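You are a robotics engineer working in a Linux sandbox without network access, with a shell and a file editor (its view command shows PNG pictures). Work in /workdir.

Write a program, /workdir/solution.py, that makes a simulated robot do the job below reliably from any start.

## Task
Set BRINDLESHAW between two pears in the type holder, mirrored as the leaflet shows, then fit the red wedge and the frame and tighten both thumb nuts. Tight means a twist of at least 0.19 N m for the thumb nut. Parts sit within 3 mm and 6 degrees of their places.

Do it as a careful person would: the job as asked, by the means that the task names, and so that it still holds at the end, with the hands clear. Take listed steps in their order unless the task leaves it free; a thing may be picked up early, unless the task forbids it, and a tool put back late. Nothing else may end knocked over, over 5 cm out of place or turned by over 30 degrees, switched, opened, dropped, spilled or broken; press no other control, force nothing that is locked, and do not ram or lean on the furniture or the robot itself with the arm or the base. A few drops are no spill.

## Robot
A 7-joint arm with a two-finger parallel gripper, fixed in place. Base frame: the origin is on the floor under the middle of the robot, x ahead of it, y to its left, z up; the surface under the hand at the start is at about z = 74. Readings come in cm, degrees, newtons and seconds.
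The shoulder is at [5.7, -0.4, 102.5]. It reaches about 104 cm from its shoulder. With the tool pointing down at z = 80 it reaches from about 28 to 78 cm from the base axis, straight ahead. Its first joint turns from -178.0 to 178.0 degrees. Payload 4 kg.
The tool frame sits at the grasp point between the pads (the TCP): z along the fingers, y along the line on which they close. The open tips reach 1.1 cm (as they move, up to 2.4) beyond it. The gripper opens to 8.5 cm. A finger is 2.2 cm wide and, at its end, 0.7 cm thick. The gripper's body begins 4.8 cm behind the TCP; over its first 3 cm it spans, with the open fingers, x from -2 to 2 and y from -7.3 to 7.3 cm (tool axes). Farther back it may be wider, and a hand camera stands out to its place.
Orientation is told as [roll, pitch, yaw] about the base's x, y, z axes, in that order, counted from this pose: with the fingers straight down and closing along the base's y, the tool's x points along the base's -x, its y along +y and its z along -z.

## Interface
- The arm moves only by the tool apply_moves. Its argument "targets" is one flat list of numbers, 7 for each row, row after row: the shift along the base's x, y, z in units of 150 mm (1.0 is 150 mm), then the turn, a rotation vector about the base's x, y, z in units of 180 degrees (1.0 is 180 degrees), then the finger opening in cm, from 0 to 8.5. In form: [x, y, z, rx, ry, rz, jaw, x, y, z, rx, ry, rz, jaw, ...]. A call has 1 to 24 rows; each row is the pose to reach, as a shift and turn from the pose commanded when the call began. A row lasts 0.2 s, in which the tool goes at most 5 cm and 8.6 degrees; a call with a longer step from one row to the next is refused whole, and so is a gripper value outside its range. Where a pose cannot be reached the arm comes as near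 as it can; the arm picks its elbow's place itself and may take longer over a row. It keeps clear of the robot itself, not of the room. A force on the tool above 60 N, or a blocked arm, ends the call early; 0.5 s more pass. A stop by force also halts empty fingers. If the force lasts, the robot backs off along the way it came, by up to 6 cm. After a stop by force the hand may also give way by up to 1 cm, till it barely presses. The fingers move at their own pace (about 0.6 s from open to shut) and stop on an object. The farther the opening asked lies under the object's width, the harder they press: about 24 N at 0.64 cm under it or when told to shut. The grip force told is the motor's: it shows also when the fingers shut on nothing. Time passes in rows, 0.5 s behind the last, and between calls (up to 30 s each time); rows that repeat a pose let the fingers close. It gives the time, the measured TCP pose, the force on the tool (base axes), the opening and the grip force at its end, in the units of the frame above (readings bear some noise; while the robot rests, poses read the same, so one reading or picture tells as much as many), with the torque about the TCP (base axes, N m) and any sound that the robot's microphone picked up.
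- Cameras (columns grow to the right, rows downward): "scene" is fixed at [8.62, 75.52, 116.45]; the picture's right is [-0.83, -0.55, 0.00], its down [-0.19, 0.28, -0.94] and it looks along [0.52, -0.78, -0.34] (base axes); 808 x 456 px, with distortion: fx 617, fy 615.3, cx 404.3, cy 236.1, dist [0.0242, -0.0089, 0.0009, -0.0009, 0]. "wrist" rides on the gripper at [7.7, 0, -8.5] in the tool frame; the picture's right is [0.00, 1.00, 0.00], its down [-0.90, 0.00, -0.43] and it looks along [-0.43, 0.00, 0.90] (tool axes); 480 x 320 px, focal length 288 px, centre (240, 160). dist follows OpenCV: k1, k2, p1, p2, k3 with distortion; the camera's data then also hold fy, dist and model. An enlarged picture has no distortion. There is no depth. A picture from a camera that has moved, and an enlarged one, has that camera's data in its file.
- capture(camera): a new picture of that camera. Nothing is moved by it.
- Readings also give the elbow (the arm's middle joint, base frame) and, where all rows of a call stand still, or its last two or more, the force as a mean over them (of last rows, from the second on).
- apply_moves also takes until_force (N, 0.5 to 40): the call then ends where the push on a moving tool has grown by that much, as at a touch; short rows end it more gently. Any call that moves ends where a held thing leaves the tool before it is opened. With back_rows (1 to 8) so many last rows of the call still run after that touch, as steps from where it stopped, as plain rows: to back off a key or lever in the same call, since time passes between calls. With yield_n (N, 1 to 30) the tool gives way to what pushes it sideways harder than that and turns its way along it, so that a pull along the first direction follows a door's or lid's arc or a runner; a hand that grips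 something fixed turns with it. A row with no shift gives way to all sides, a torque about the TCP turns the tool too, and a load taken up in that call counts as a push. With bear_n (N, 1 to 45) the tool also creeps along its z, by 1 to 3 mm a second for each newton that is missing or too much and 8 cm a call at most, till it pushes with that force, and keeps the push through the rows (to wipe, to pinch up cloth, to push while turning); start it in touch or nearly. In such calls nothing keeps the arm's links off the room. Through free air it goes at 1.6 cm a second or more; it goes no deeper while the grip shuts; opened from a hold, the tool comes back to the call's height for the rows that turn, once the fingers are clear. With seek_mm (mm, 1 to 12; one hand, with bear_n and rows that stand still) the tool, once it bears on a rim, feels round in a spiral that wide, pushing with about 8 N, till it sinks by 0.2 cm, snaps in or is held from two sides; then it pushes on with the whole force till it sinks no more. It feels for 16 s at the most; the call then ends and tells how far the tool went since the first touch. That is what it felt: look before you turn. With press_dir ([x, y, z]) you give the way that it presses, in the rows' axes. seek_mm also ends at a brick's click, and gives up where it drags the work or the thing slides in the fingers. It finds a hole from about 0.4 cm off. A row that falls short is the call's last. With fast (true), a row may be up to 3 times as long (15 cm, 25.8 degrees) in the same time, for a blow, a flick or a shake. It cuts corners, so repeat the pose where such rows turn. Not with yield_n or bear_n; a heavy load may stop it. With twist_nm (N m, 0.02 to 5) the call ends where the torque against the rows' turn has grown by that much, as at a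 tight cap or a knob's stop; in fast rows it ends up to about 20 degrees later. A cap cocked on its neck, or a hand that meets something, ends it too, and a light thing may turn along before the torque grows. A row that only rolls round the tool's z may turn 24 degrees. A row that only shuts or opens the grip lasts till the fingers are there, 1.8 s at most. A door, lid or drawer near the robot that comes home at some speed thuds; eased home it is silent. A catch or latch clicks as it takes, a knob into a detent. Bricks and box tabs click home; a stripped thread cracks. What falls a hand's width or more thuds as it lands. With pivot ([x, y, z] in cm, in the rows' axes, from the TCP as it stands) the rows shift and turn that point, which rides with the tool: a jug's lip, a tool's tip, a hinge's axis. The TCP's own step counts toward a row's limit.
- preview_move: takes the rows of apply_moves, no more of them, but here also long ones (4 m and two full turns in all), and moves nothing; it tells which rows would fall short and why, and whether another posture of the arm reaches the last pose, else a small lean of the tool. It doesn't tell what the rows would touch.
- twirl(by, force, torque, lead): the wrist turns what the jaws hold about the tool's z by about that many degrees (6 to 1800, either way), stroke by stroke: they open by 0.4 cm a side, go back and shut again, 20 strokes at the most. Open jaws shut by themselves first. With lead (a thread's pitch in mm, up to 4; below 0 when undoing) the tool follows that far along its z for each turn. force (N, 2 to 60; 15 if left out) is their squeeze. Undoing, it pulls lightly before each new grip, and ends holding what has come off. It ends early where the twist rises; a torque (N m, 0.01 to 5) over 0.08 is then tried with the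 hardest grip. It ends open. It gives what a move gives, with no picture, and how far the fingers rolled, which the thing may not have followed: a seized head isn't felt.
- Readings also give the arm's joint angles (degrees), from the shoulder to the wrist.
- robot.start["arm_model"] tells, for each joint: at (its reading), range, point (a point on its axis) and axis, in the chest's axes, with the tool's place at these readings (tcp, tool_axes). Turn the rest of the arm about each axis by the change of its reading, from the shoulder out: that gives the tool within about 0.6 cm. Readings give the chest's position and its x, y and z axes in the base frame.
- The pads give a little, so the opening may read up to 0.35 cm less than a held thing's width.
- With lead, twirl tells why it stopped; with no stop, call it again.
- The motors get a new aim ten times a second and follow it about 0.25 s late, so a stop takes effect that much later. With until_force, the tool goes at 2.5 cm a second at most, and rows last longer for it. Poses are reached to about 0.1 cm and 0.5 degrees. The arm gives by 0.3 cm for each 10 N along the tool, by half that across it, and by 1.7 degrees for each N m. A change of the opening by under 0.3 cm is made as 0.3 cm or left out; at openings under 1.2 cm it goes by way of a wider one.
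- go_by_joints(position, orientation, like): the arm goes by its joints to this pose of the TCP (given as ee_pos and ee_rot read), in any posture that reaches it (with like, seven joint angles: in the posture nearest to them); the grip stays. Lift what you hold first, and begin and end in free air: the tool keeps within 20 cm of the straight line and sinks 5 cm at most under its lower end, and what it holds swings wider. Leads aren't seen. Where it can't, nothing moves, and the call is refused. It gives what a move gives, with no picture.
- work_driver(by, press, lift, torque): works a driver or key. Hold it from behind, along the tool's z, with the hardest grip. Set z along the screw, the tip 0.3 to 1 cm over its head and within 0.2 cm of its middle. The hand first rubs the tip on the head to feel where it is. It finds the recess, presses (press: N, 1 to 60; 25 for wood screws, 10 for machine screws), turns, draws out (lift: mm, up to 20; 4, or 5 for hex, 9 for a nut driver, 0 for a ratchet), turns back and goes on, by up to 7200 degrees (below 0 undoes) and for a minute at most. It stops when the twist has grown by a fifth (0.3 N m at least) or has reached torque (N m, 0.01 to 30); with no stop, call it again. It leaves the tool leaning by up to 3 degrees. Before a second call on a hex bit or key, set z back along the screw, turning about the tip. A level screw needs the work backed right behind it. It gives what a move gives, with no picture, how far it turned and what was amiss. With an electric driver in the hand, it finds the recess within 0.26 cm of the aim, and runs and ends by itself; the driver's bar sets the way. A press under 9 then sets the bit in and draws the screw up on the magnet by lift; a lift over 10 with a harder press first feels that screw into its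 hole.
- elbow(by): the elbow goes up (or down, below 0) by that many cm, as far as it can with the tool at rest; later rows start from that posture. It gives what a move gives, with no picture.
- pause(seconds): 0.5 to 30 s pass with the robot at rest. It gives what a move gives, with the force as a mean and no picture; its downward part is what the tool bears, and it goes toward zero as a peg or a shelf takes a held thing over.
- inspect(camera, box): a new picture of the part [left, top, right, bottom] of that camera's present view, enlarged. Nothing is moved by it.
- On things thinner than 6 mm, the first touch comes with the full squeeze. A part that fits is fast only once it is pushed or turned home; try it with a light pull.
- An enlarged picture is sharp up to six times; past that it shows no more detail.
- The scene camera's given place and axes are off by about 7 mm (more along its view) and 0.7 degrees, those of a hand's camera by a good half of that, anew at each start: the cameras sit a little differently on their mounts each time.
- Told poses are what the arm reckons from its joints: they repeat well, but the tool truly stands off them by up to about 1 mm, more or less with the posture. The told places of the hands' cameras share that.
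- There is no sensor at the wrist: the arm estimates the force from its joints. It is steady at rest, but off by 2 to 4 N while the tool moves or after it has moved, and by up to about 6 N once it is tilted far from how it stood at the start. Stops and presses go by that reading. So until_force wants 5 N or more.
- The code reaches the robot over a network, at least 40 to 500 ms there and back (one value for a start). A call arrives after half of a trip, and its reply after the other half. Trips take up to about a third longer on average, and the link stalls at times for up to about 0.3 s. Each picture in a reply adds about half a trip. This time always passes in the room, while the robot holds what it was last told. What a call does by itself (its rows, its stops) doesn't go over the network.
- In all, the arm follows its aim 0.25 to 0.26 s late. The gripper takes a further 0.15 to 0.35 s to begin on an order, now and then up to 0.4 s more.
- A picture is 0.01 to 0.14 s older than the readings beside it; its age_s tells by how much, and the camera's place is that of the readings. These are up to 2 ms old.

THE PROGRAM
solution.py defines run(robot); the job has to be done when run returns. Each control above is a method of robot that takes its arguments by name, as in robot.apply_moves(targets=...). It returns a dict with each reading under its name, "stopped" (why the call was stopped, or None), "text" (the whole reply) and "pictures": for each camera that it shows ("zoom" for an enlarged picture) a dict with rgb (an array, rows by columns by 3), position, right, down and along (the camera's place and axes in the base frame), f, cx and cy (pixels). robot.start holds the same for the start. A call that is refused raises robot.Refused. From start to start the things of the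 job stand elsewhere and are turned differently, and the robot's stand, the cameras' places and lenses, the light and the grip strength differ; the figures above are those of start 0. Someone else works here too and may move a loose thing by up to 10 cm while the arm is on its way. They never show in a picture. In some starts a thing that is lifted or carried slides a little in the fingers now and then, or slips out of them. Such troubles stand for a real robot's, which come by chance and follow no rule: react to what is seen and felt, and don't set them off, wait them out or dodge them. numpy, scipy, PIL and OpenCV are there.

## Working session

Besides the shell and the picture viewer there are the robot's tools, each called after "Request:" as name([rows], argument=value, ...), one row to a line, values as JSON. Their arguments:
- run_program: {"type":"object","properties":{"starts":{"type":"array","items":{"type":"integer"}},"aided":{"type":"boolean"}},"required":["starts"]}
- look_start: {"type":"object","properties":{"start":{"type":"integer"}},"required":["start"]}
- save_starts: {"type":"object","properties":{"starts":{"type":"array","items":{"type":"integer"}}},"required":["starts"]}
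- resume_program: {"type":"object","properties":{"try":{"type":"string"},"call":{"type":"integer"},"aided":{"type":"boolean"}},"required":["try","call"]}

Start 0 reads:
time_s: 0.0
ee_pos: [36.6, -27.81, 108.26]
ee_rot: [0.0, 0.0, 0.0]
wrist_force: [0.0, 0.0, 0.0]
ft_torque: [0.0, 0.0, 0.0]
width: 8.53
grasp_force: 0.0
joint angles: [-39.3, 13.9, 4.2, 83.6, -1.1, 82.5, -136.5]
elbow: [13.52, -6.81, 143.32]
chest position: [0.0, 0.0, 102.48]
chest axes: [[1.0, -0.0002, 0.0], [0.0002, 1.0, 0.0], [0.0, 0.0, 1.0]]
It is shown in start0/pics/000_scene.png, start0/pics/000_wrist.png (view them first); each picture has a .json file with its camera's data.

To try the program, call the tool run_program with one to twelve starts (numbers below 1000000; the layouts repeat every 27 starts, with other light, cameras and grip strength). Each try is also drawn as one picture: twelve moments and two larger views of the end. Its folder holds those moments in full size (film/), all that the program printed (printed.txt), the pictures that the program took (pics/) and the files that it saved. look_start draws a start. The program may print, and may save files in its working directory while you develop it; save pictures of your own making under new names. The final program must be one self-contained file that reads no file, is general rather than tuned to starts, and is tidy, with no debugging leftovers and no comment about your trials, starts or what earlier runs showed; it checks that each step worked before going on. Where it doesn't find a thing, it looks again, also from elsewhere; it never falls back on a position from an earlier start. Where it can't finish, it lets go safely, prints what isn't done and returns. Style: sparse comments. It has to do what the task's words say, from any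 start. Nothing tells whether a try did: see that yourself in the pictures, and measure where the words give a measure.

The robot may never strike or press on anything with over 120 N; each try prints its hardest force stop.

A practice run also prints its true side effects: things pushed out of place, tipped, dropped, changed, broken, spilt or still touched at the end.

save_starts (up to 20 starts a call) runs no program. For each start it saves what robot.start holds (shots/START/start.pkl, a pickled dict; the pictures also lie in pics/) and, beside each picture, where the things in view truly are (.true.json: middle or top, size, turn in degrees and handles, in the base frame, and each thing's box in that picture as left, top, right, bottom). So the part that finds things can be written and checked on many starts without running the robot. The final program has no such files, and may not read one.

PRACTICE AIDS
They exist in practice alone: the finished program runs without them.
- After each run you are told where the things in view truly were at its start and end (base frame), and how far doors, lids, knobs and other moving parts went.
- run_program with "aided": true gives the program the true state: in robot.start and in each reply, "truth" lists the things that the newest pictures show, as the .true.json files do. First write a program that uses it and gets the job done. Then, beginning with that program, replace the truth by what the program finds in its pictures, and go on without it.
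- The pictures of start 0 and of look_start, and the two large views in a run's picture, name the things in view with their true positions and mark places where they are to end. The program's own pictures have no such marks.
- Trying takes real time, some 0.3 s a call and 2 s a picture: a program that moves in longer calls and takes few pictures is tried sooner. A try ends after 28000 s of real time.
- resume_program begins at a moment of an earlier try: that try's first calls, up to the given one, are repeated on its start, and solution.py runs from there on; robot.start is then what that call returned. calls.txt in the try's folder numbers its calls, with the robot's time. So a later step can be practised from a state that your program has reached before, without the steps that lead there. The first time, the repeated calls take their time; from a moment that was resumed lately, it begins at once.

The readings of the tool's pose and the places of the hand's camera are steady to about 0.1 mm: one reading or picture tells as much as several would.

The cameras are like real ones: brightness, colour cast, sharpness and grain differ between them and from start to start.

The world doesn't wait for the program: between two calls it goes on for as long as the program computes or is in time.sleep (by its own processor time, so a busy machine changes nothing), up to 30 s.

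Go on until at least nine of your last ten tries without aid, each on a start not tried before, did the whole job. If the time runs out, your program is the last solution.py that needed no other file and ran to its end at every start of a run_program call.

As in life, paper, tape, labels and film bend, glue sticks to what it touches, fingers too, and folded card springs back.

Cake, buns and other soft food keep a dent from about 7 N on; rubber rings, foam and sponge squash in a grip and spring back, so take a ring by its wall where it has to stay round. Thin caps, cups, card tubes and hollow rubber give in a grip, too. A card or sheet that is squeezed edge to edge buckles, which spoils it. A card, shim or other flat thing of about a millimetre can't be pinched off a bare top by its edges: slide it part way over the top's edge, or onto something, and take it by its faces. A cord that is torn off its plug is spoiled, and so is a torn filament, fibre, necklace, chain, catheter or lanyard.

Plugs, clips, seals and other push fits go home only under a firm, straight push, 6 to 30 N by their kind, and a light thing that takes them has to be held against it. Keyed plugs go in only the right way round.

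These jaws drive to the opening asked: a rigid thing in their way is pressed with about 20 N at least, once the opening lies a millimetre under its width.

```bash
cd /workdir; ls -laR . | head -50; cat start0/pics/*.json; nproc; free -g; python3 -c "import cv2, scipy, numpy; print(cv2.__version__, scipy.__version__, numpy.__version__)"
```

```text
.:
total 16
drwxr-xr-x  4 agent agent 4096 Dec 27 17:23 .
drwxr-xr-x 22 root  root  4096 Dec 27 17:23 ..
drwxr-xr-x  2 agent agent 4096 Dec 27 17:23 pics
drwxr-xr-x  3 agent agent 4096 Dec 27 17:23 start0

./pics:
total 8
drwxr-xr-x 2 agent agent 4096 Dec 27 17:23 .
drwxr-xr-x 4 agent agent 4096 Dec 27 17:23 ..

./start0:
total 12
drwxr-xr-x 3 agent agent 4096 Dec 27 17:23 .
drwxr-xr-x 4 agent agent 4096 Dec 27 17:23 ..
drwxr-xr-x 2 agent agent 4096 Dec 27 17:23 pics

./start0/pics:
total 800
drwxr-xr-x 2 agent agent   4096 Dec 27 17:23 .
drwxr-xr-x 3 agent agent   4096 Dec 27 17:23 ..
-rw-r--r-- 1 agent agent    275 Jan  1  1970 000_scene.json
-rw-r--r-- 1 agent agent 607234 Jan  1  1970 000_scene.png
-rw-r--r-- 1 agent agent    193 Jan  1  1970 000_wrist.json
-rw-r--r-- 1 agent agent 188619 Jan  1  1970 000_wrist.png
{"position": [8.62, 75.52, 116.45], "right": [-0.8324, -0.5542, 0.0], "down": [-0.1887, 0.2835, -0.9402], "along": [0.5211, -0.7826, -0.3405], "f": 617.0, "cx": 404.3, "cy": 236.1, "fy": 615.3, "dist": [0.0242, -0.0089, 0.0009, -0.0009, 0], "model": "radial", "age_s": 0.098}{"position": [28.9, -27.77, 116.67], "right": [0.0015, 1.0, 0.0013], "down": [0.9025, -0.0019, 0.4308], "along": [0.4308, 0.0006, -0.9025], "f": 288.1, "cx": 240.0, "cy": 160.0, "age_s": 0.108}2
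               total        used        free      shared  buff/cache   available
Mem:               3           0           3           0           0           3
Swap:              0           0           0
4.12.0 1.16.1 2.3.5
```

View /workdir/start0/pics/000_scene.png

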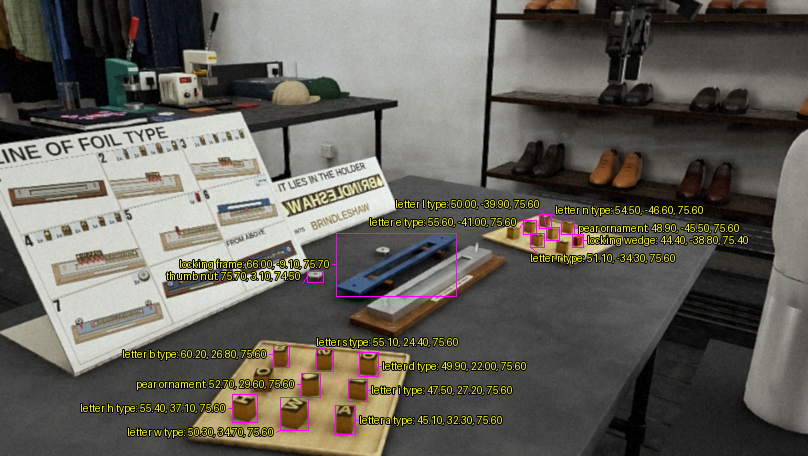

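View /workdir/start0/pics/000_wrist.png

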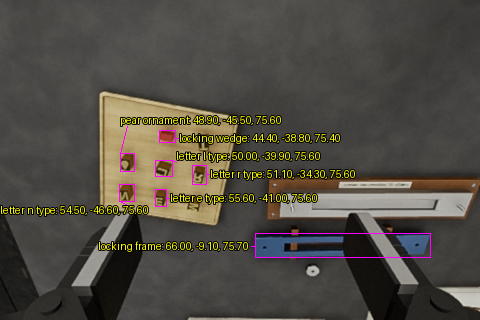

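Request:
save_starts(starts=[0,1,2,3,4,5,6,7,8,9,10,11,12,13,14,15,16,17,18,19])

```text
shots/0: start.pkl, pics/000_scene.true.json, pics/000_wrist.true.json
shots/1: start.pkl, pics/000_scene.true.json, pics/000_wrist.true.json
shots/2: start.pkl, pics/000_scene.true.json, pics/000_wrist.true.json
shots/3: start.pkl, pics/000_scene.true.json, pics/000_wrist.true.json
shots/4: start.pkl, pics/000_scene.true.json, pics/000_wrist.true.json
shots/5: start.pkl, pics/000_scene.true.json, pics/000_wrist.true.json
shots/6: start.pkl, pics/000_scene.true.json, pics/000_wrist.true.json
shots/7: start.pkl, pics/000_scene.true.json, pics/000_wrist.true.json
shots/8: start.pkl, pics/000_scene.true.json, pics/000_wrist.true.json
shots/9: start.pkl, pics/000_scene.true.json, pics/000_wrist.true.json
shots/10: start.pkl, pics/000_scene.true.json, pics/000_wrist.true.json
shots/11: start.pkl, pics/000_scene.true.json, pics/000_wrist.true.json
shots/12: start.pkl, pics/000_scene.true.json, pics/000_wrist.true.json
shots/13: start.pkl, pics/000_scene.true.json, pics/000_wrist.true.json
shots/14: start.pkl, pics/000_scene.true.json, pics/000_wrist.true.json
shots/15: start.pkl, pics/000_scene.true.json, pics/000_wrist.true.json
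shots/16: start.pkl, pics/000_scene.true.json, pics/000_wrist.true.json
shots/17: start.pkl, pics/000_scene.true.json, pics/000_wrist.true.json
shots/18: start.pkl, pics/000_scene.true.json, pics/000_wrist.true.json
shots/19: start.pkl, pics/000_scene.true.json, pics/000_wrist.true.json
```

Request:
look_start(start=1)

```text
time_s: 0.0
ee_pos: [39.23, -23.99, 110.1]
ee_rot: [0.0, 0.0, 0.0]
wrist_force: [0.0, 0.0, 0.0]
ft_torque: [0.0, 0.0, 0.0]
width: 8.52
grasp_force: 0.0
joint angles: [-19.4, 13.3, 21.9, 81.8, -5.0, 85.8, -138.8]
elbow: [15.2, -3.9, 143.41]
chest position: [-0.0, 0.0, 102.48]
chest axes: [[1.0, -0.0002, 0.0], [0.0002, 1.0, 0.0], [0.0, 0.0, 1.0]]
pictures: runs/002_start1/pics/000_scene.png, runs/002_start1/pics/000_wrist.png
```

```bash
cd /workdir; ls -R shots/0 runs; cat shots/0/pics/000_scene.true.json; echo; cat shots/0/pics/000_wrist.true.json; python3 -c "
import pickle
d=pickle.load(open('shots/0/start.pkl','rb'))
for k,v in d.items():
    if k=='pictures':
        for c,p in v.items(): print(c,{a:(b.shape if hasattr(b,'shape') else b) for a,b in p.items()})
    else: print(k,v)
"
```

```text
runs:
002_start1

runs/002_start1:
pics

runs/002_start1/pics:
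000_scene.json
000_scene.png
000_wrist.json
000_wrist.png

shots/0:
pics
start.pkl

shots/0/pics:
000_scene.json
000_scene.png
000_scene.true.json
000_wrist.json
000_wrist.png
000_wrist.true.json
{"time_s": 0.0, "things": [{"name": "pear ornament", "centre": [52.7, 29.6, 75.6], "size": [1.4, 2.0, 2.3], "yaw": 128.0, "tilt": 0, "foot_top_z": [74.4, 76.7], "box": [301, 373, 320, 397]}, {"name": "letter b type", "centre": [60.2, 26.8, 75.6], "size": [1.6, 2.0, 2.3], "yaw": 36.0, "tilt": 0, "foot_top_z": [74.4, 76.7], "box": [273, 345, 289, 367]}, {"name": "letter r type", "centre": [51.1, -34.3, 75.6], "size": [1.6, 2.0, 2.3], "yaw": -104.0, "tilt": 0, "foot_top_z": [74.4, 76.7], "box": [530, 233, 544, 247]}, {"name": "letter i type", "centre": [47.5, 27.2, 75.6], "size": [0.9, 2.0, 2.3], "yaw": -69.0, "tilt": 0, "foot_top_z": [74.4, 76.7], "box": [348, 379, 367, 401]}, {"name": "letter n type", "centre": [54.5, -46.6, 75.6], "size": [1.5, 2.0, 2.3], "yaw": 93.0, "tilt": 0, "foot_top_z": [74.4, 76.7], "box": [539, 214, 551, 228]}, {"name": "letter d type", "centre": [49.9, 22.0, 75.6], "size": [1.6, 2.0, 2.3], "yaw": -68.0, "tilt": 0, "foot_top_z": [74.4, 76.7], "box": [359, 352, 378, 376]}, {"name": "letter l type", "centre": [50.0, -39.9, 75.6], "size": [1.3, 2.0, 2.3], "yaw": 160.0, "tilt": 0, "foot_top_z": [74.4, 76.7], "box": [546, 227, 559, 240]}, {"name": "letter e type", "centre": [55.6, -41.0, 75.6], "size": [1.4, 2.0, 2.3], "yaw": -96.0, "tilt": 0, "foot_top_z": [74.4, 76.7], "box": [523, 220, 536, 234]}, {"name": "letter s type", "centre": [55.1, 24.4, 75.6], "size": [1.5, 2.0, 2.3], "yaw": -56.0, "tilt": 0, "foot_top_z": [74.4, 76.7], "box": [316, 349, 333, 371]}, {"name": "letter h type", "centre": [55.4, 37.1, 75.6], "size": [1.5, 2.0, 2.3], "yaw": -76.0, "tilt":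 0, "foot_top_z": [74.4, 76.7], "box": [232, 394, 257, 422]}, {"name": "letter a type", "centre": [45.1, 32.3, 75.6], "size": [1.7, 2.0, 2.3], "yaw": -152.0, "tilt": 0, "foot_top_z": [74.4, 76.7], "box": [335, 405, 355, 434]}, {"name": "letter w type", "centre": [50.3, 34.7, 75.6], "size": [2.2, 2.0, 2.3], "yaw": -78.0, "tilt": 0, "foot_top_z": [74.4, 76.7], "box": [280, 397, 308, 430]}, {"name": "pear ornament", "centre": [48.9, -45.5, 75.6], "size": [1.4, 2.0, 2.3], "yaw": -97.0, "tilt": 0, "foot_top_z": [74.4, 76.7], "box": [561, 221, 574, 234]}, {"name": "locking wedge", "centre": [44.4, -38.8, 75.4], "size": [1.1, 2.0, 2.0], "yaw": -12.0, "tilt": 0, "foot_top_z": [74.4, 76.4], "box": [572, 234, 583, 247]}, {"name": "locking frame", "centre": [66.0, -9.1, 75.7], "size": [31.6, 4.6, 0.6], "yaw": -89.0, "tilt": 0, "foot_top_z": [75.4, 76.0], "box": [336, 233, 456, 296]}, {"name": "thumb nut", "centre": [75.7, 3.1, 74.5], "size": [2.6, 2.5, 1.0], "yaw": -82.0, "tilt": 0, "foot_top_z": [74.0, 75.0], "box": [307, 271, 323, 282]}]}
{"time_s": 0.0, "things": [{"name": "pear ornament", "centre": [52.7, 29.6, 75.6], "size": [1.4, 2.0, 2.3], "yaw": 128.0, "tilt": 0, "foot_top_z": [74.4, 76.7]}, {"name": "letter b type", "centre": [60.2, 26.8, 75.6], "size": [1.6, 2.0, 2.3], "yaw": 36.0, "tilt": 0, "foot_top_z": [74.4, 76.7]}, {"name": "letter r type", "centre": [51.1, -34.3, 75.6], "size": [1.6, 2.0, 2.3], "yaw": -104.0, "tilt": 0, "foot_top_z": [74.4, 76.7], "box": [192, 165, 206, 184]}, {"name": "letter i type", "centre": [47.5, 27.2, 75.6], "size": [0.9, 2.0, 2.3], "yaw": -69.0, "tilt": 0, "foot_top_z": [74.4, 76.7]}, {"name": "letter n type", "centre": [54.5, -46.6, 75.6], "size": [1.5, 2.0, 2.3], "yaw": 93.0, "tilt": 0, "foot_top_z": [74.4, 76.7], "box": [119, 184, 134, 201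]}, {"name": "letter d type", "centre": [49.9, 22.0, 75.6], "size": [1.6, 2.0, 2.3], "yaw": -68.0, "tilt": 0, "foot_top_z": [74.4, 76.7]}, {"name": "letter l type", "centre": [50.0, -39.9, 75.6], "size": [1.3, 2.0, 2.3], "yaw": 160.0, "tilt": 0, "foot_top_z": [74.4, 76.7], "box": [155, 160, 172, 176]}, {"name": "letter e type", "centre": [55.6, -41.0, 75.6], "size": [1.4, 2.0, 2.3], "yaw": -96.0, "tilt": 0, "foot_top_z": [74.4, 76.7], "box": [155, 189, 166, 206]}, {"name": "letter s type", "centre": [55.1, 24.4, 75.6], "size": [1.5, 2.0, 2.3], "yaw": -56.0, "tilt": 0, "foot_top_z": [74.4, 76.7]}, {"name": "letter h type", "centre": [55.4, 37.1, 75.6], "size": [1.5, 2.0, 2.3], "yaw": -76.0, "tilt": 0, "foot_top_z": [74.4, 76.7]}, {"name": "letter a type", "centre": [45.1, 32.3, 75.6], "size": [1.7, 2.0, 2.3], "yaw": -152.0, "tilt": 0, "foot_top_z": [74.4, 76.7]}, {"name": "letter w type", "centre": [50.3, 34.7, 75.6], "size": [2.2, 2.0, 2.3], "yaw": -78.0, "tilt": 0, "foot_top_z": [74.4, 76.7]}, {"name": "pear ornament", "centre": [48.9, -45.5, 75.6], "size": [1.4, 2.0, 2.3], "yaw": -97.0, "tilt": 0, "foot_top_z": [74.4, 76.7], "box": [120, 153, 134, 171]}, {"name": "locking wedge", "centre": [44.4, -38.8, 75.4], "size": [1.1, 2.0, 2.0], "yaw": -12.0, "tilt": 0, "foot_top_z": [74.4, 76.4], "box": [159, 130, 175, 142]}, {"name": "locking frame", "centre": [66.0, -9.1, 75.7], "size": [31.6, 4.6, 0.6], "yaw": -89.0, "tilt": 0, "foot_top_z": [75.4, 76.0], "box": [255, 233, 430, 257]}, {"name": "thumb nut", "centre": [75.7, 3.1, 74.5], "size": [2.6, 2.5, 1.0], "yaw": -82.0, "tilt": 0, "foot_top_z": [74.0, 75.0]}]}stopped None
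text time_s: 0.0
ee_pos: [36.6, -27.81, 108.26]
ee_rot: [0.0, 0.0, 0.0]
wrist_force: [0.0, 0.0, 0.0]
ft_torque: [0.0, 0.0, 0.0]
width: 8.53
grasp_force: 0.0
joint angles: [-39.3, 13.9, 4.2, 83.6, -1.1, 82.5, -136.5]
elbow: [13.52, -6.81, 143.32]
chest position: [0.0, 0.0, 102.48]
chest axes: [[1.0, -0.0002, 0.0], [0.0002, 1.0, 0.0], [0.0, 0.0, 1.0]]
time_s 0.0
ee_pos [36.6, -27.81, 108.26]
ee_rot [0.0, 0.0, 0.0]
wrist_force [0.0, 0.0, 0.0]
ft_torque [0.0, 0.0, 0.0]
width 8.53
grasp_force 0.0
joint angles [-39.3, 13.9, 4.2, 83.6, -1.1, 82.5, -136.5]
elbow [13.52, -6.81, 143.32]
chest position [0.0, 0.0, 102.48]
chest axes [[1.0, -0.0002, 0.0], [0.0002, 1.0, 0.0], [0.0, 0.0, 1.0]]
scene {'position': (3,), 'right': (3,), 'down': (3,), 'along': (3,), 'f': 617.0, 'cx': 404.3, 'cy': 236.1, 'fy': 615.3, 'dist': (5,), 'model': 'radial', 'age_s': 0.098, 'rgb': (456, 808, 3)}
wrist {'position': (3,), 'right': (3,), 'down': (3,), 'along': (3,), 'f': 288.1, 'cx': 240.0, 'cy': 160.0, 'age_s': 0.108, 'rgb': (320, 480, 3)}
arm_model {'at': [-39.26, 13.9, 4.22, 83.63, -1.06, 82.51, -136.5], 'range': [[-175.0, 175.0], [-126.0, 126.0], [-175.0, 175.0], [2.0, 145.0], [-175.0, 175.0], [-117.0, 117.0], [-175.0, 175.0]], 'point': [[6.0, 0.0, -12.84], [5.66, -0.42, 0.0], [9.17, -4.11, 20.42], [13.52, -6.84, 40.83], [28.95, -20.6, 38.1], [36.58, -27.82, 36.72], [36.6, -27.8, 19.98]], 'axis': [[0.0, 0.0, 1.0], [0.6328, 0.7743, 0.0], [-0.186, 0.152, -0.9707], [0.6864, 0.727, -0.0177], [-0.7193, 0.6824, 0.1304], [0.6883, 0.7254, 0.0006], [-0.0004, -0.0004, 1.0]], 'slides': [False, False, False, False, False, False, False], 'tcp': [36.6, -27.79, 5.77], 'tool_axes': [[-1.0, 0.0, -0.0004], [0.0, 1.0, 0.0004], [0.0004, 0.0004, -1.0]]}
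```

View /workdir/runs/002_start1/pics/000_scene.png

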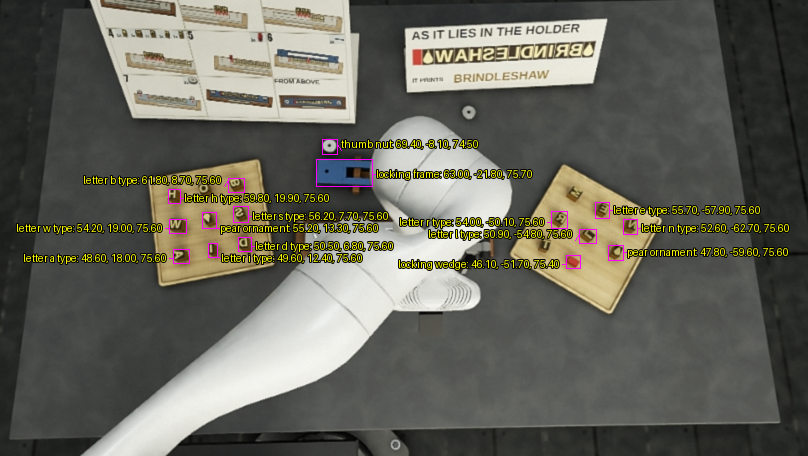

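View /workdir/runs/002_start1/pics/000_wrist.png

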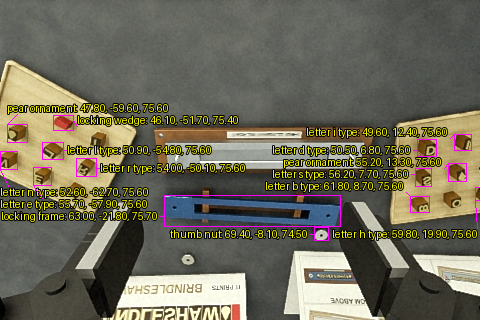

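Request:
save_starts(starts=[20,21,22,23,24,25,26,27,28])

```text
shots/20: start.pkl, pics/000_scene.true.json, pics/000_wrist.true.json
shots/21: start.pkl, pics/000_scene.true.json, pics/000_wrist.true.json
shots/22: start.pkl, pics/000_scene.true.json, pics/000_wrist.true.json
shots/23: start.pkl, pics/000_scene.true.json, pics/000_wrist.true.json
shots/24: start.pkl, pics/000_scene.true.json, pics/000_wrist.true.json
shots/25: start.pkl, pics/000_scene.true.json, pics/000_wrist.true.json
shots/26: start.pkl, pics/000_scene.true.json, pics/000_wrist.true.json
shots/27: start.pkl, pics/000_scene.true.json, pics/000_wrist.true.json
shots/28: start.pkl, pics/000_scene.true.json, pics/000_wrist.true.json
```

```bash
cd /workdir; mkdir -p tmp; cat > tmp/mont.py <<'E'
import pickle, numpy as np, cv2
D=[pickle.load(open(f'shots/{i}/start.pkl','rb')) for i in range(29)]
for i,d in enumerate(D):
    s=d['pictures']['scene'];w=d['pictures']['wrist']
    print(i,d['ee_pos'],d['ee_rot'],d['chest position'],'scene',s['position'],s['rgb'].shape,s['f'],'wrist',w['f'],w['rgb'].shape,np.round(w['position']-np.array(d['ee_pos']),2),w['along'], w.get('dist'))
def mont(ims,n,name):
    while len(ims)%n: ims.append(np.zeros_like(ims[0]))
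    cv2.imwrite(name,np.vstack([np.hstack(ims[i:i+n]) for i in range(0,len(ims),n)])[:,:,::-1])
def lab(im,t):
    im=im.copy();cv2.putText(im,str(t),(5,25),0,0.8,(255,255,0),2);return im
for k in range(3):
    mont([lab(cv2.resize(D[i]['pictures']['scene']['rgb'],(646,365)),i) for i in range(9*k,9*k+9)],3,f'tmp/scene{k}.png')
mont([lab(D[i]['pictures']['wrist']['rgb'],i) for i in range(0,16)],4,f'tmp/wrist0.png')
mont([lab(D[i]['pictures']['wrist']['rgb'],i) for i in range(16,29)],4,f'tmp/wrist1.png')
E
python3 tmp/mont.py
```

```text
0 [36.6, -27.81, 108.26] [0.0, 0.0, 0.0] [0.0, 0.0, 102.48] scene [  8.62  75.52 116.45] (456, 808, 3) 617.0 wrist 288.1 (320, 480, 3) [-7.7   0.04  8.41] [ 4.308e-01  6.000e-04 -9.025e-01] None
1 [39.23, -23.99, 110.1] [0.0, 0.0, 0.0] [-0.0, 0.0, 102.48] scene [ 25.01 -20.34 184.43] (456, 808, 3) 626.8 wrist 288.1 (320, 480, 3) [-7.73  0.    8.43] [ 4.328e-01 -7.000e-04 -9.015e-01] None
2 [47.61, 1.22, 109.43] [0.0, -0.2, -0.1] [-0.01, -0.0, 102.48] scene [ -2.47 -80.72 119.34] (456, 808, 3) 626.8 wrist 288.1 (320, 480, 3) [-7.7   0.    8.39] [ 4.339e-01 -5.000e-04 -9.010e-01] None
3 [54.3, 0.68, 99.47] [0.0, 0.0, 0.0] [0.02, -0.01, 102.49] scene [ 28.58  -8.6  181.94] (456, 808, 3) 626.8 wrist 288.1 (320, 480, 3) [-7.72  0.07  8.43] [ 4.295e-01 -7.000e-04 -9.031e-01] None
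4 [43.61, 14.6, 105.78] [0.0, 0.0, 0.0] [0.0, 0.01, 102.48] scene [  7.87  64.   141.06] (456, 808, 3) 587.6 wrist 288.1 (320, 480, 3) [-7.68  0.02  8.38] [ 0.4313 -0.001  -0.9022] None
5 [42.2, 18.19, 107.77] [0.0, 0.1, -0.1] [0.01, -0.0, 102.5] scene [ 14.73 -75.99 129.58] (456, 808, 3) 592.6 wrist 288.1 (320, 480, 3) [-7.65  0.01  8.43] [ 0.4299 -0.0015 -0.9029] None
6 [32.54, -32.48, 103.18] [0.0, 0.0, 0.0] [0.01, -0.01, 102.5] scene [ 29.57   1.93 180.03] (456, 808, 3) 516.7 wrist 288.1 (320, 480, 3) [-7.68  0.03  8.43] [ 4.303e-01 -3.000e-04 -9.026e-01] None
7 [45.47, 6.99, 102.62] [0.0, 0.0, 0.0] [0.0, 0.01, 102.48] scene [  1.06 -71.65 123.57] (456, 808, 3) 626.8 wrist 288.1 (320, 480, 3) [-7.7   0.04  8.44] [ 4.296e-01 -4.000e-04 -9.030e-01] None
8 [54.29, -2.19, 99.12] [0.0, -0.1, 0.0] [-0.0, 0.01, 102.48] scene [-14.73 -65.58 125.97] (456, 808, 3) 626.8 wrist 288.1 (320, 480, 3) [-7.66 -0.03  8.44] [ 4.307e-01  2.000e-04 -9.025e-01] None
9 [31.31, 32.68, 100.64] [0.0, 0.0, -0.1] [-0.0, 0.01, 102.48] scene [ 20.33   9.57 184.86] (456, 808, 3) 580.9 wrist 288.1 (320, 480, 3) [-7.73  0.    8.42] [ 4.308e-01  9.000e-04 -9.025e-01] None
10 [32.43, 32.48, 104.41] [-0.1, 0.0, 0.1] [0.01, -0.01, 102.49] scene [ 14.58  80.14 115.33] (456, 808, 3) 611.5 wrist 288.1 (320, 480, 3) [-7.66  0.    8.43] [ 0.4299 -0.0019 -0.9029] None
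11 [45.9, 2.68, 104.84] [0.0, 0.0, 0.0] [-0.01, -0.01, 102.47] scene [ -2.72 -66.07 143.84] (456, 808, 3) 626.8 wrist 288.1 (320, 480, 3) [-7.69 -0.03  8.4 ] [ 4.315e-01 -2.000e-04 -9.021e-01] None
12 [51.63, -16.81, 103.18] [0.1, 0.0, 0.1] [0.0, -0.0, 102.48] scene [ -8.34  38.83 141.44] (456, 808, 3) 605.7 wrist 288.1 (320, 480, 3) [-7.63 -0.05  8.4 ] [ 0.4312  0.003  -0.9023] None
13 [45.6, 5.52, 105.37] [0.0, 0.0, -0.1] [-0.01, 0.01, 102.49] scene [ 19.42 -67.82 151.69] (456, 808, 3) 548.1 wrist 288.1 (320, 480, 3) [-7.64  0.01  8.36] [ 0.4288 -0.0016 -0.9034] None
14 [39.53, 23.48, 110.09] [0.0, 0.0, 0.0] [-0.0, -0.01, 102.46] scene [ 27.27   5.39 178.27] (456, 808, 3) 599.2 wrist 288.1 (320, 480, 3) [-7.71  0.02  8.41] [ 0.4294  0.0016 -0.9031] None
15 [46.4, -28.34, 103.81] [0.0, -0.1, 0.0] [0.0, 0.01, 102.46] scene [ -2.35  50.46 154.78] (456, 808, 3) 600.2 wrist 288.1 (320, 480, 3) [-7.7   0.01  8.39] [ 0.4329  0.0022 -0.9015] None
16 [42.5, -24.84, 109.11] [-0.1, 0.0, -0.1] [-0.0, -0.0, 102.47] scene [ -8.49  55.7  112.  ] (456, 808, 3) 626.8 wrist 288.1 (320, 480, 3) [-7.69  0.01  8.41] [ 0.4289 -0.     -0.9033] None
17 [44.22, -12.51, 107.98] [-0.1, 0.0, 0.0] [-0.01, -0.0, 102.49] scene [-15.31  56.6  126.58] (456, 808, 3) 626.8 wrist 288.1 (320, 480, 3) [-7.66 -0.05  8.43] [ 0.4309 -0.0013 -0.9024] None
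18 [45.93, -2.04, 102.18] [-0.1, 0.0, -0.1] [-0.01, -0.0, 102.47] scene [ 15.63  -8.74 179.24] (456, 808, 3) 624.6 wrist 288.1 (320, 480, 3) [-7.7   0.05  8.4 ] [ 0.4305 -0.0028 -0.9026] None
19 [37.13, 27.17, 109.68] [0.0, 0.0, -0.1] [0.02, -0.01, 102.48] scene [ 25.67  -8.3  182.5 ] (456, 808, 3) 623.2 wrist 288.1 (320, 480, 3) [-7.68  0.    8.41] [ 4.304e-01 -7.000e-04 -9.026e-01] None
20 [46.49, -28.04, 103.72] [0.0, 0.1, 0.0] [-0.0, -0.02, 102.5] scene [ -3.13  49.68 138.96] (456, 808, 3) 602.0 wrist 288.1 (320, 480, 3) [-7.7   0.03  8.4 ] [ 0.4304 -0.0015 -0.9026] None
21 [44.34, 17.05, 103.79] [0.0, 0.0, 0.0] [-0.01, 0.01, 102.5] scene [ -0.81 -80.9  106.18] (456, 808, 3) 626.8 wrist 288.1 (320, 480, 3) [-7.72  0.01  8.41] [ 4.310e-01 -8.000e-04 -9.023e-01] None
22 [50.11, -20.87, 99.86] [0.0, 0.0, 0.0] [-0.01, -0.0, 102.48] scene [-13.99 -65.41 139.06] (456, 808, 3) 606.4 wrist 288.1 (320, 480, 3) [-7.66 -0.01  8.42] [ 0.4304 -0.0016 -0.9027] None
23 [45.9, 2.74, 103.55] [0.0, 0.0, 0.0] [-0.0, 0.02, 102.47] scene [  9.3  -72.42 143.63] (456, 808, 3) 590.5 wrist 288.1 (320, 480, 3) [-7.71 -0.01  8.4 ] [ 4.306e-01 -8.000e-04 -9.025e-01] None
24 [47.74, -25.89, 100.18] [0.1, 0.0, 0.0] [-0.01, 0.01, 102.47] scene [ -7.71 -69.96 108.6 ] (456, 808, 3) 626.8 wrist 288.1 (320, 480, 3) [-7.72 -0.02  8.37] [ 4.302e-01  3.000e-04 -9.027e-01] None
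25 [47.2, -16.43, 102.5] [0.0, 0.0, 0.0] [0.01, 0.0, 102.47] scene [ 34.19 -11.7  184.26] (456, 808, 3) 598.6 wrist 288.1 (320, 480, 3) [-7.68 -0.02  8.44] [ 4.302e-01 -2.000e-04 -9.028e-01] None
26 [47.21, -18.65, 105.03] [0.0, 0.0, 0.0] [0.01, -0.0, 102.49] scene [ -2.44  45.89 151.06] (456, 808, 3) 579.0 wrist 288.1 (320, 480, 3) [-7.67  0.04  8.4 ] [ 4.294e-01 -9.000e-04 -9.032e-01] None
27 [48.57, -12.09, 104.82] [-0.1, 0.0, -0.1] [-0.01, -0.0, 102.46] scene [ -5.2  -74.38 118.07] (456, 808, 3) 626.8 wrist 288.1 (320, 480, 3) [-7.7   0.05  8.42] [ 4.299e-01 -4.000e-04 -9.028e-01] None
28 [45.47, 6.95, 105.0] [0.0, 0.0, 0.0] [-0.0, 0.01, 102.48] scene [ 15.04 -21.78 180.89] (456, 808, 3) 626.8 wrist 288.1 (320, 480, 3) [-7.7   0.05  8.4 ] [ 0.4288 -0.     -0.9034] None
```

View /workdir/tmp/scene0.png

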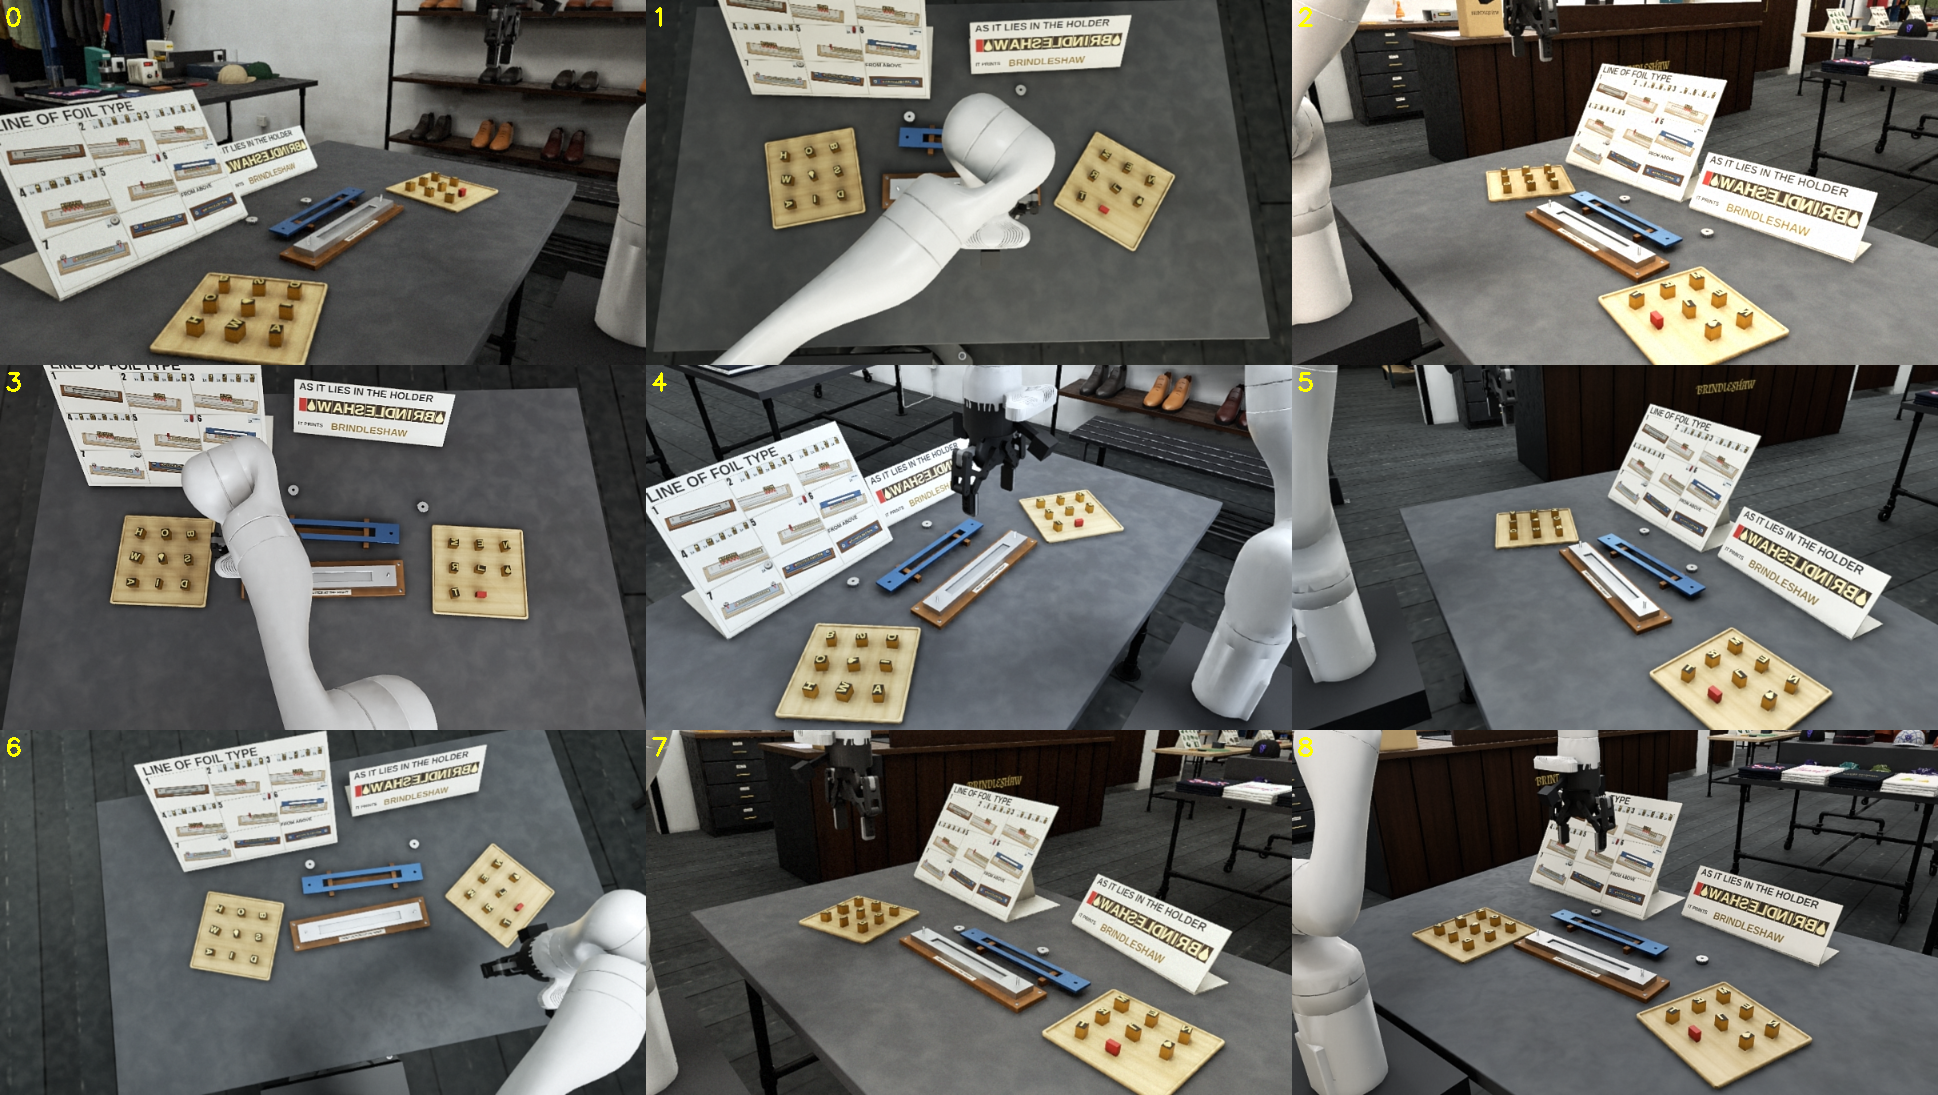

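View /workdir/tmp/wrist0.png

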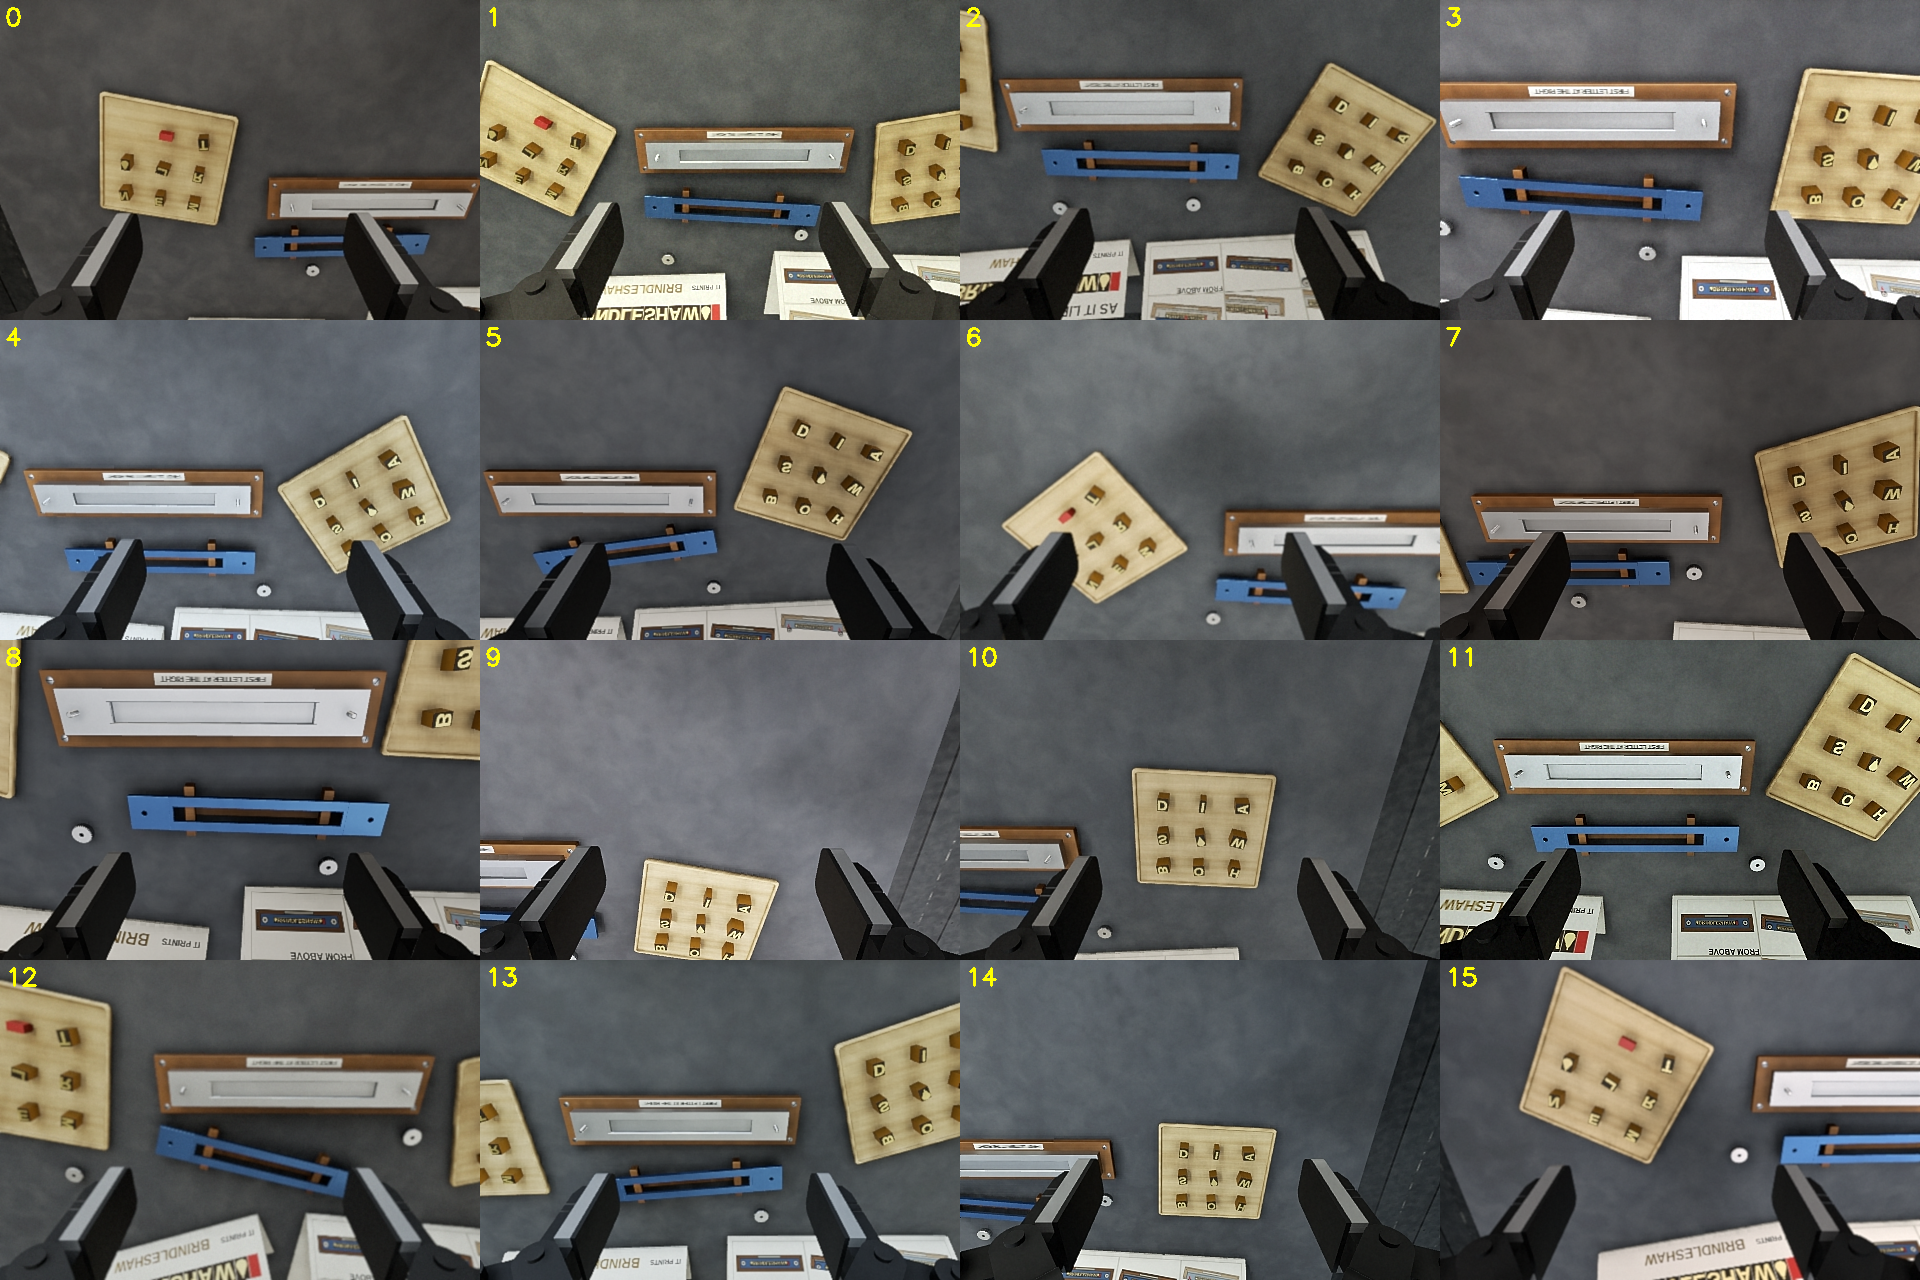

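```bash
cd /workdir; cat > tmp/stat.py <<'E'
import json, numpy as np
for i in range(29):
    T=json.load(open(f'shots/{i}/pics/000_scene.true.json'))['things']
    s=''
    for t in T:
        n=t['name']
        if n.startswith('letter'): 
            if n[7] not in 'bhnr': continue
            n=n[7]
        else: n=n.split()[-1][:4]
        s+=f"{n}({t['centre'][0]:.0f},{t['centre'][1]:.0f},{t['yaw']:.0f}) "
    print(i,len(T),T[0]['foot_top_z'],s)
E
python3 tmp/stat.py
cat > solution.py <<'E'
import numpy as np, cv2
from scipy.spatial.transform import Rotation as R
def run(robot):
    st=robot.start
    cur=[np.array(st['ee_pos'],float),R.identity()]
    def go(p,rot=None,jaw=8.5):
        rot=cur[1] if rot is None else rot
        d=np.array(p,float)-cur[0]; rv=(rot*cur[1].inv()).as_rotvec(degrees=True)
        n=int(max(np.linalg.norm(d)/4.5,np.linalg.norm(rv)/8)+1)
        rows=[]
        for i in range(1,n+1): rows+=list(d*i/n/15)+list(rv*i/n/180)+[jaw]
        r=robot.apply_moves(targets=[float(x) for x in rows])
        cur[0]=np.array(p,float);cur[1]=rot
        print(r['text'], list(r['pictures'].keys()))
        return r
    for b in ([0,110,140,250],[130,110,270,250],[0,230,140,370],[130,210,300,330],[270,150,400,250]):
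        r=robot.inspect(camera='scene',box=b)
        print(r['text'])
    go([55,-5,100])
    go([55,-5,110],R.from_euler('y',-30,degrees=True))
    r=robot.capture(camera='wrist'); print(r['text'])
    go([55,15,105],R.from_euler('y',-30,degrees=True))
    r=robot.capture(camera='wrist')
    for b in ([0,0,240,160],[240,0,480,160],[120,80,360,240],[0,120,240,280],[240,120,480,280]):
        r=robot.inspect(camera='wrist',box=b)
        print(r['text'],{k:(v.shape if hasattr(v,'shape') else v) for k,v in r['pictures']['zoom'].items()})
E
```

```text
0 16 [74.4, 76.7] orna(53,30,128) b(60,27,36) r(51,-34,-104) n(54,-47,93) h(55,37,-76) orna(49,-46,-97) wedg(44,-39,-12) fram(66,-9,-89) nut(76,3,-82) 
1 16 [74.4, 76.7] orna(55,13,113) b(62,9,21) r(54,-50,-126) n(53,-63,71) h(60,20,-91) orna(48,-60,-119) wedg(46,-52,-33) fram(63,-22,-94) nut(69,-8,-103) 
2 16 [74.4, 76.7] orna(59,25,78) b(62,17,-14) r(48,-34,-105) n(51,-46,91) h(67,28,-126) orna(46,-45,-99) wedg(42,-38,-13) fram(61,-8,-92) nut(70,0,-44) 
3 16 [74.4, 76.7] orna(62,25,99) b(67,19,7) r(58,-39,-97) n(63,-51,99) h(68,30,-105) orna(57,-50,-91) wedg(52,-44,-5) fram(68,-12,-94) nut(78,-4,-153) 
4 16 [74.4, 76.7] orna(58,34,137) b(66,33,45) r(56,-29,-130) n(54,-42,67) h(60,42,-67) orna(49,-38,-123) wedg(48,-30,-37) fram(69,1,-91) nut(76,19,-169) 
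5 16 [74.4, 76.7] orna(53,34,85) b(56,26,-7) r(59,-31,-85) n(67,-41,111) h(60,37,-119) orna(61,-42,-79) wedg(54,-37,7) fram(67,2,-81) nut(77,17,22) 
6 16 [74.4, 76.7] orna(55,21,83) b(58,14,-10) r(49,-43,-56) n(60,-49,140) h(62,25,-122) orna(56,-52,-50) wedg(48,-51,36) fram(63,-13,-94) nut(70,-0,-111) 
7 16 [74.4, 76.7] orna(58,30,121) b(65,26,29) r(66,-34,-92) n(72,-45,104) h(62,37,-83) orna(66,-45,-86) wedg(61,-40,0) fram(71,-11,-89) nut(72,9,-65) 
8 16 [74.4, 76.7] orna(47,25,100) b(52,19,8) r(51,-31,-113) n(52,-44,84) h(53,30,-104) orna(47,-42,-106) wedg(44,-35,-21) fram(64,0,-92) nut(73,10,-90) 
9 16 [74.4, 76.7] orna(62,30,92) b(67,23,0) r(49,-37,-119) n(49,-50,77) h(69,35,-112) orna(44,-47,-113) wedg(41,-39,-27) fram(62,-3,-93) nut(72,6,8) 
10 16 [74.4, 76.7] orna(48,32,100) b(54,26,8) r(50,-31,-106) n(53,-43,90) h(54,38,-104) orna(48,-42,-100) wedg(43,-35,-14) fram(62,-4,-94) nut(70,14,-101) 
11 16 [74.4, 76.7] orna(50,28,80) b(53,21,-13) r(49,-33,-67) n(59,-41,130) h(58,31,-125) orna(54,-43,-60) wedg(46,-40,26) fram(63,-4,-90) nut(68,15,-100) 
12 16 [74.4, 76.7] orna(61,24,118) b(68,20,26) r(56,-39,-104) n(59,-51,92) h(65,31,-86) orna(54,-50,-98) wedg(49,-43,-12) fram(69,-13,-106) nut(64,8,-69) 
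13 16 [74.4, 76.7] orna(51,35,122) b(59,31,30) r(60,-29,-90) n(66,-40,106) h(55,42,-82) orna(61,-40,-84) wedg(55,-35,2) fram(68,0,-85) nut(76,13,-113) 
14 16 [74.4, 76.7] orna(65,26,100) b(70,20,8) r(60,-41,-106) n(63,-54,90) h(71,32,-104) orna(57,-52,-100) wedg(53,-45,-14) fram(72,-16,-96) nut(71,5,-61) 
15 16 [74.4, 76.7] orna(51,35,118) b(58,31,26) r(53,-32,-120) n(53,-45,76) h(55,42,-86) orna(48,-42,-114) wedg(46,-35,-28) fram(61,3,-89) nut(70,17,-88) 
16 16 [74.4, 76.7] orna(55,16,89) b(59,9,-3) r(53,-47,-97) n(58,-59,99) h(62,20,-115) orna(52,-59,-91) wedg(47,-52,-5) fram(61,-18,-90) nut(71,8,-71) 
17 16 [74.4, 76.7] orna(53,22,109) b(59,17,16) r(48,-43,-131) n(45,-55,65) h(58,29,-96) orna(41,-52,-125) wedg(40,-44,-39) fram(62,-9,-95) nut(70,4,-118) 
18 16 [74.4, 76.7] orna(50,30,115) b(57,25,23) r(50,-32,-109) n(53,-44,88) h(54,36,-89) orna(47,-43,-102) wedg(43,-36,-16) fram(62,-2,-96) nut(68,19,112) 
19 16 [74.4, 76.7] orna(53,26,95) b(58,20,3) r(50,-36,-78) n(58,-45,119) h(59,31,-109) orna(53,-47,-71) wedg(46,-43,14) fram(63,-10,-96) nut(72,-1,-65) 
20 16 [74.4, 76.7] orna(54,27,94) b(58,20,2) r(54,-38,-82) n(61,-48,115) h(60,32,-110) orna(56,-50,-75) wedg(49,-45,10) fram(64,-6,-96) nut(73,-3,-85) 
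21 16 [74.4, 76.7] orna(61,26,83) b(64,19,-9) r(60,-38,-113) n(61,-51,83) h(68,30,-121) orna(56,-49,-107) wedg(52,-41,-21) fram(72,-12,-86) nut(81,6,119) 
22 16 [74.4, 76.7] orna(46,26,131) b(53,24,39) r(58,-42,-87) n(65,-52,109) h(48,34,-73) orna(59,-53,-81) wedg(53,-48,5) fram(62,-10,-86) nut(71,-6,-89) 
23 16 [74.4, 76.7] orna(53,30,99) b(58,24,7) r(58,-36,-74) n(68,-45,123) h(59,35,-105) orna(62,-47,-67) wedg(55,-44,18) fram(64,-1,-91) nut(70,15,172) 
24 16 [74.4, 76.7] orna(64,24,118) b(71,19,26) r(67,-35,-93) n(72,-46,104) h(68,30,-86) orna(67,-46,-86) wedg(61,-40,0) fram(67,-6,-89) nut(74,5,-85) 
25 16 [74.4, 76.7] orna(62,16,125) b(69,13,33) r(55,-49,-108) n(57,-62,88) h(65,24,-79) orna(52,-60,-102) wedg(48,-53,-16) fram(64,-18,-84) nut(72,-8,4) 
26 16 [74.4, 76.7] orna(54,26,123) b(61,23,31) r(45,-41,-78) n(53,-51,118) h(57,34,-81) orna(48,-52,-72) wedg(41,-48,14) fram(62,-7,-89) nut(70,2,-152) 
27 16 [74.4, 76.7] orna(53,30,128) b(60,27,36) r(51,-34,-104) n(54,-47,93) h(55,37,-76) orna(49,-46,-97) wedg(44,-39,-12) fram(66,-9,-89) nut(76,3,-82) 
28 16 [74.4, 76.7] orna(55,13,113) b(62,9,21) r(54,-50,-126) n(53,-63,71) h(60,20,-91) orna(48,-60,-119) wedg(46,-52,-33) fram(63,-22,-94) nut(69,-8,-103) 
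```

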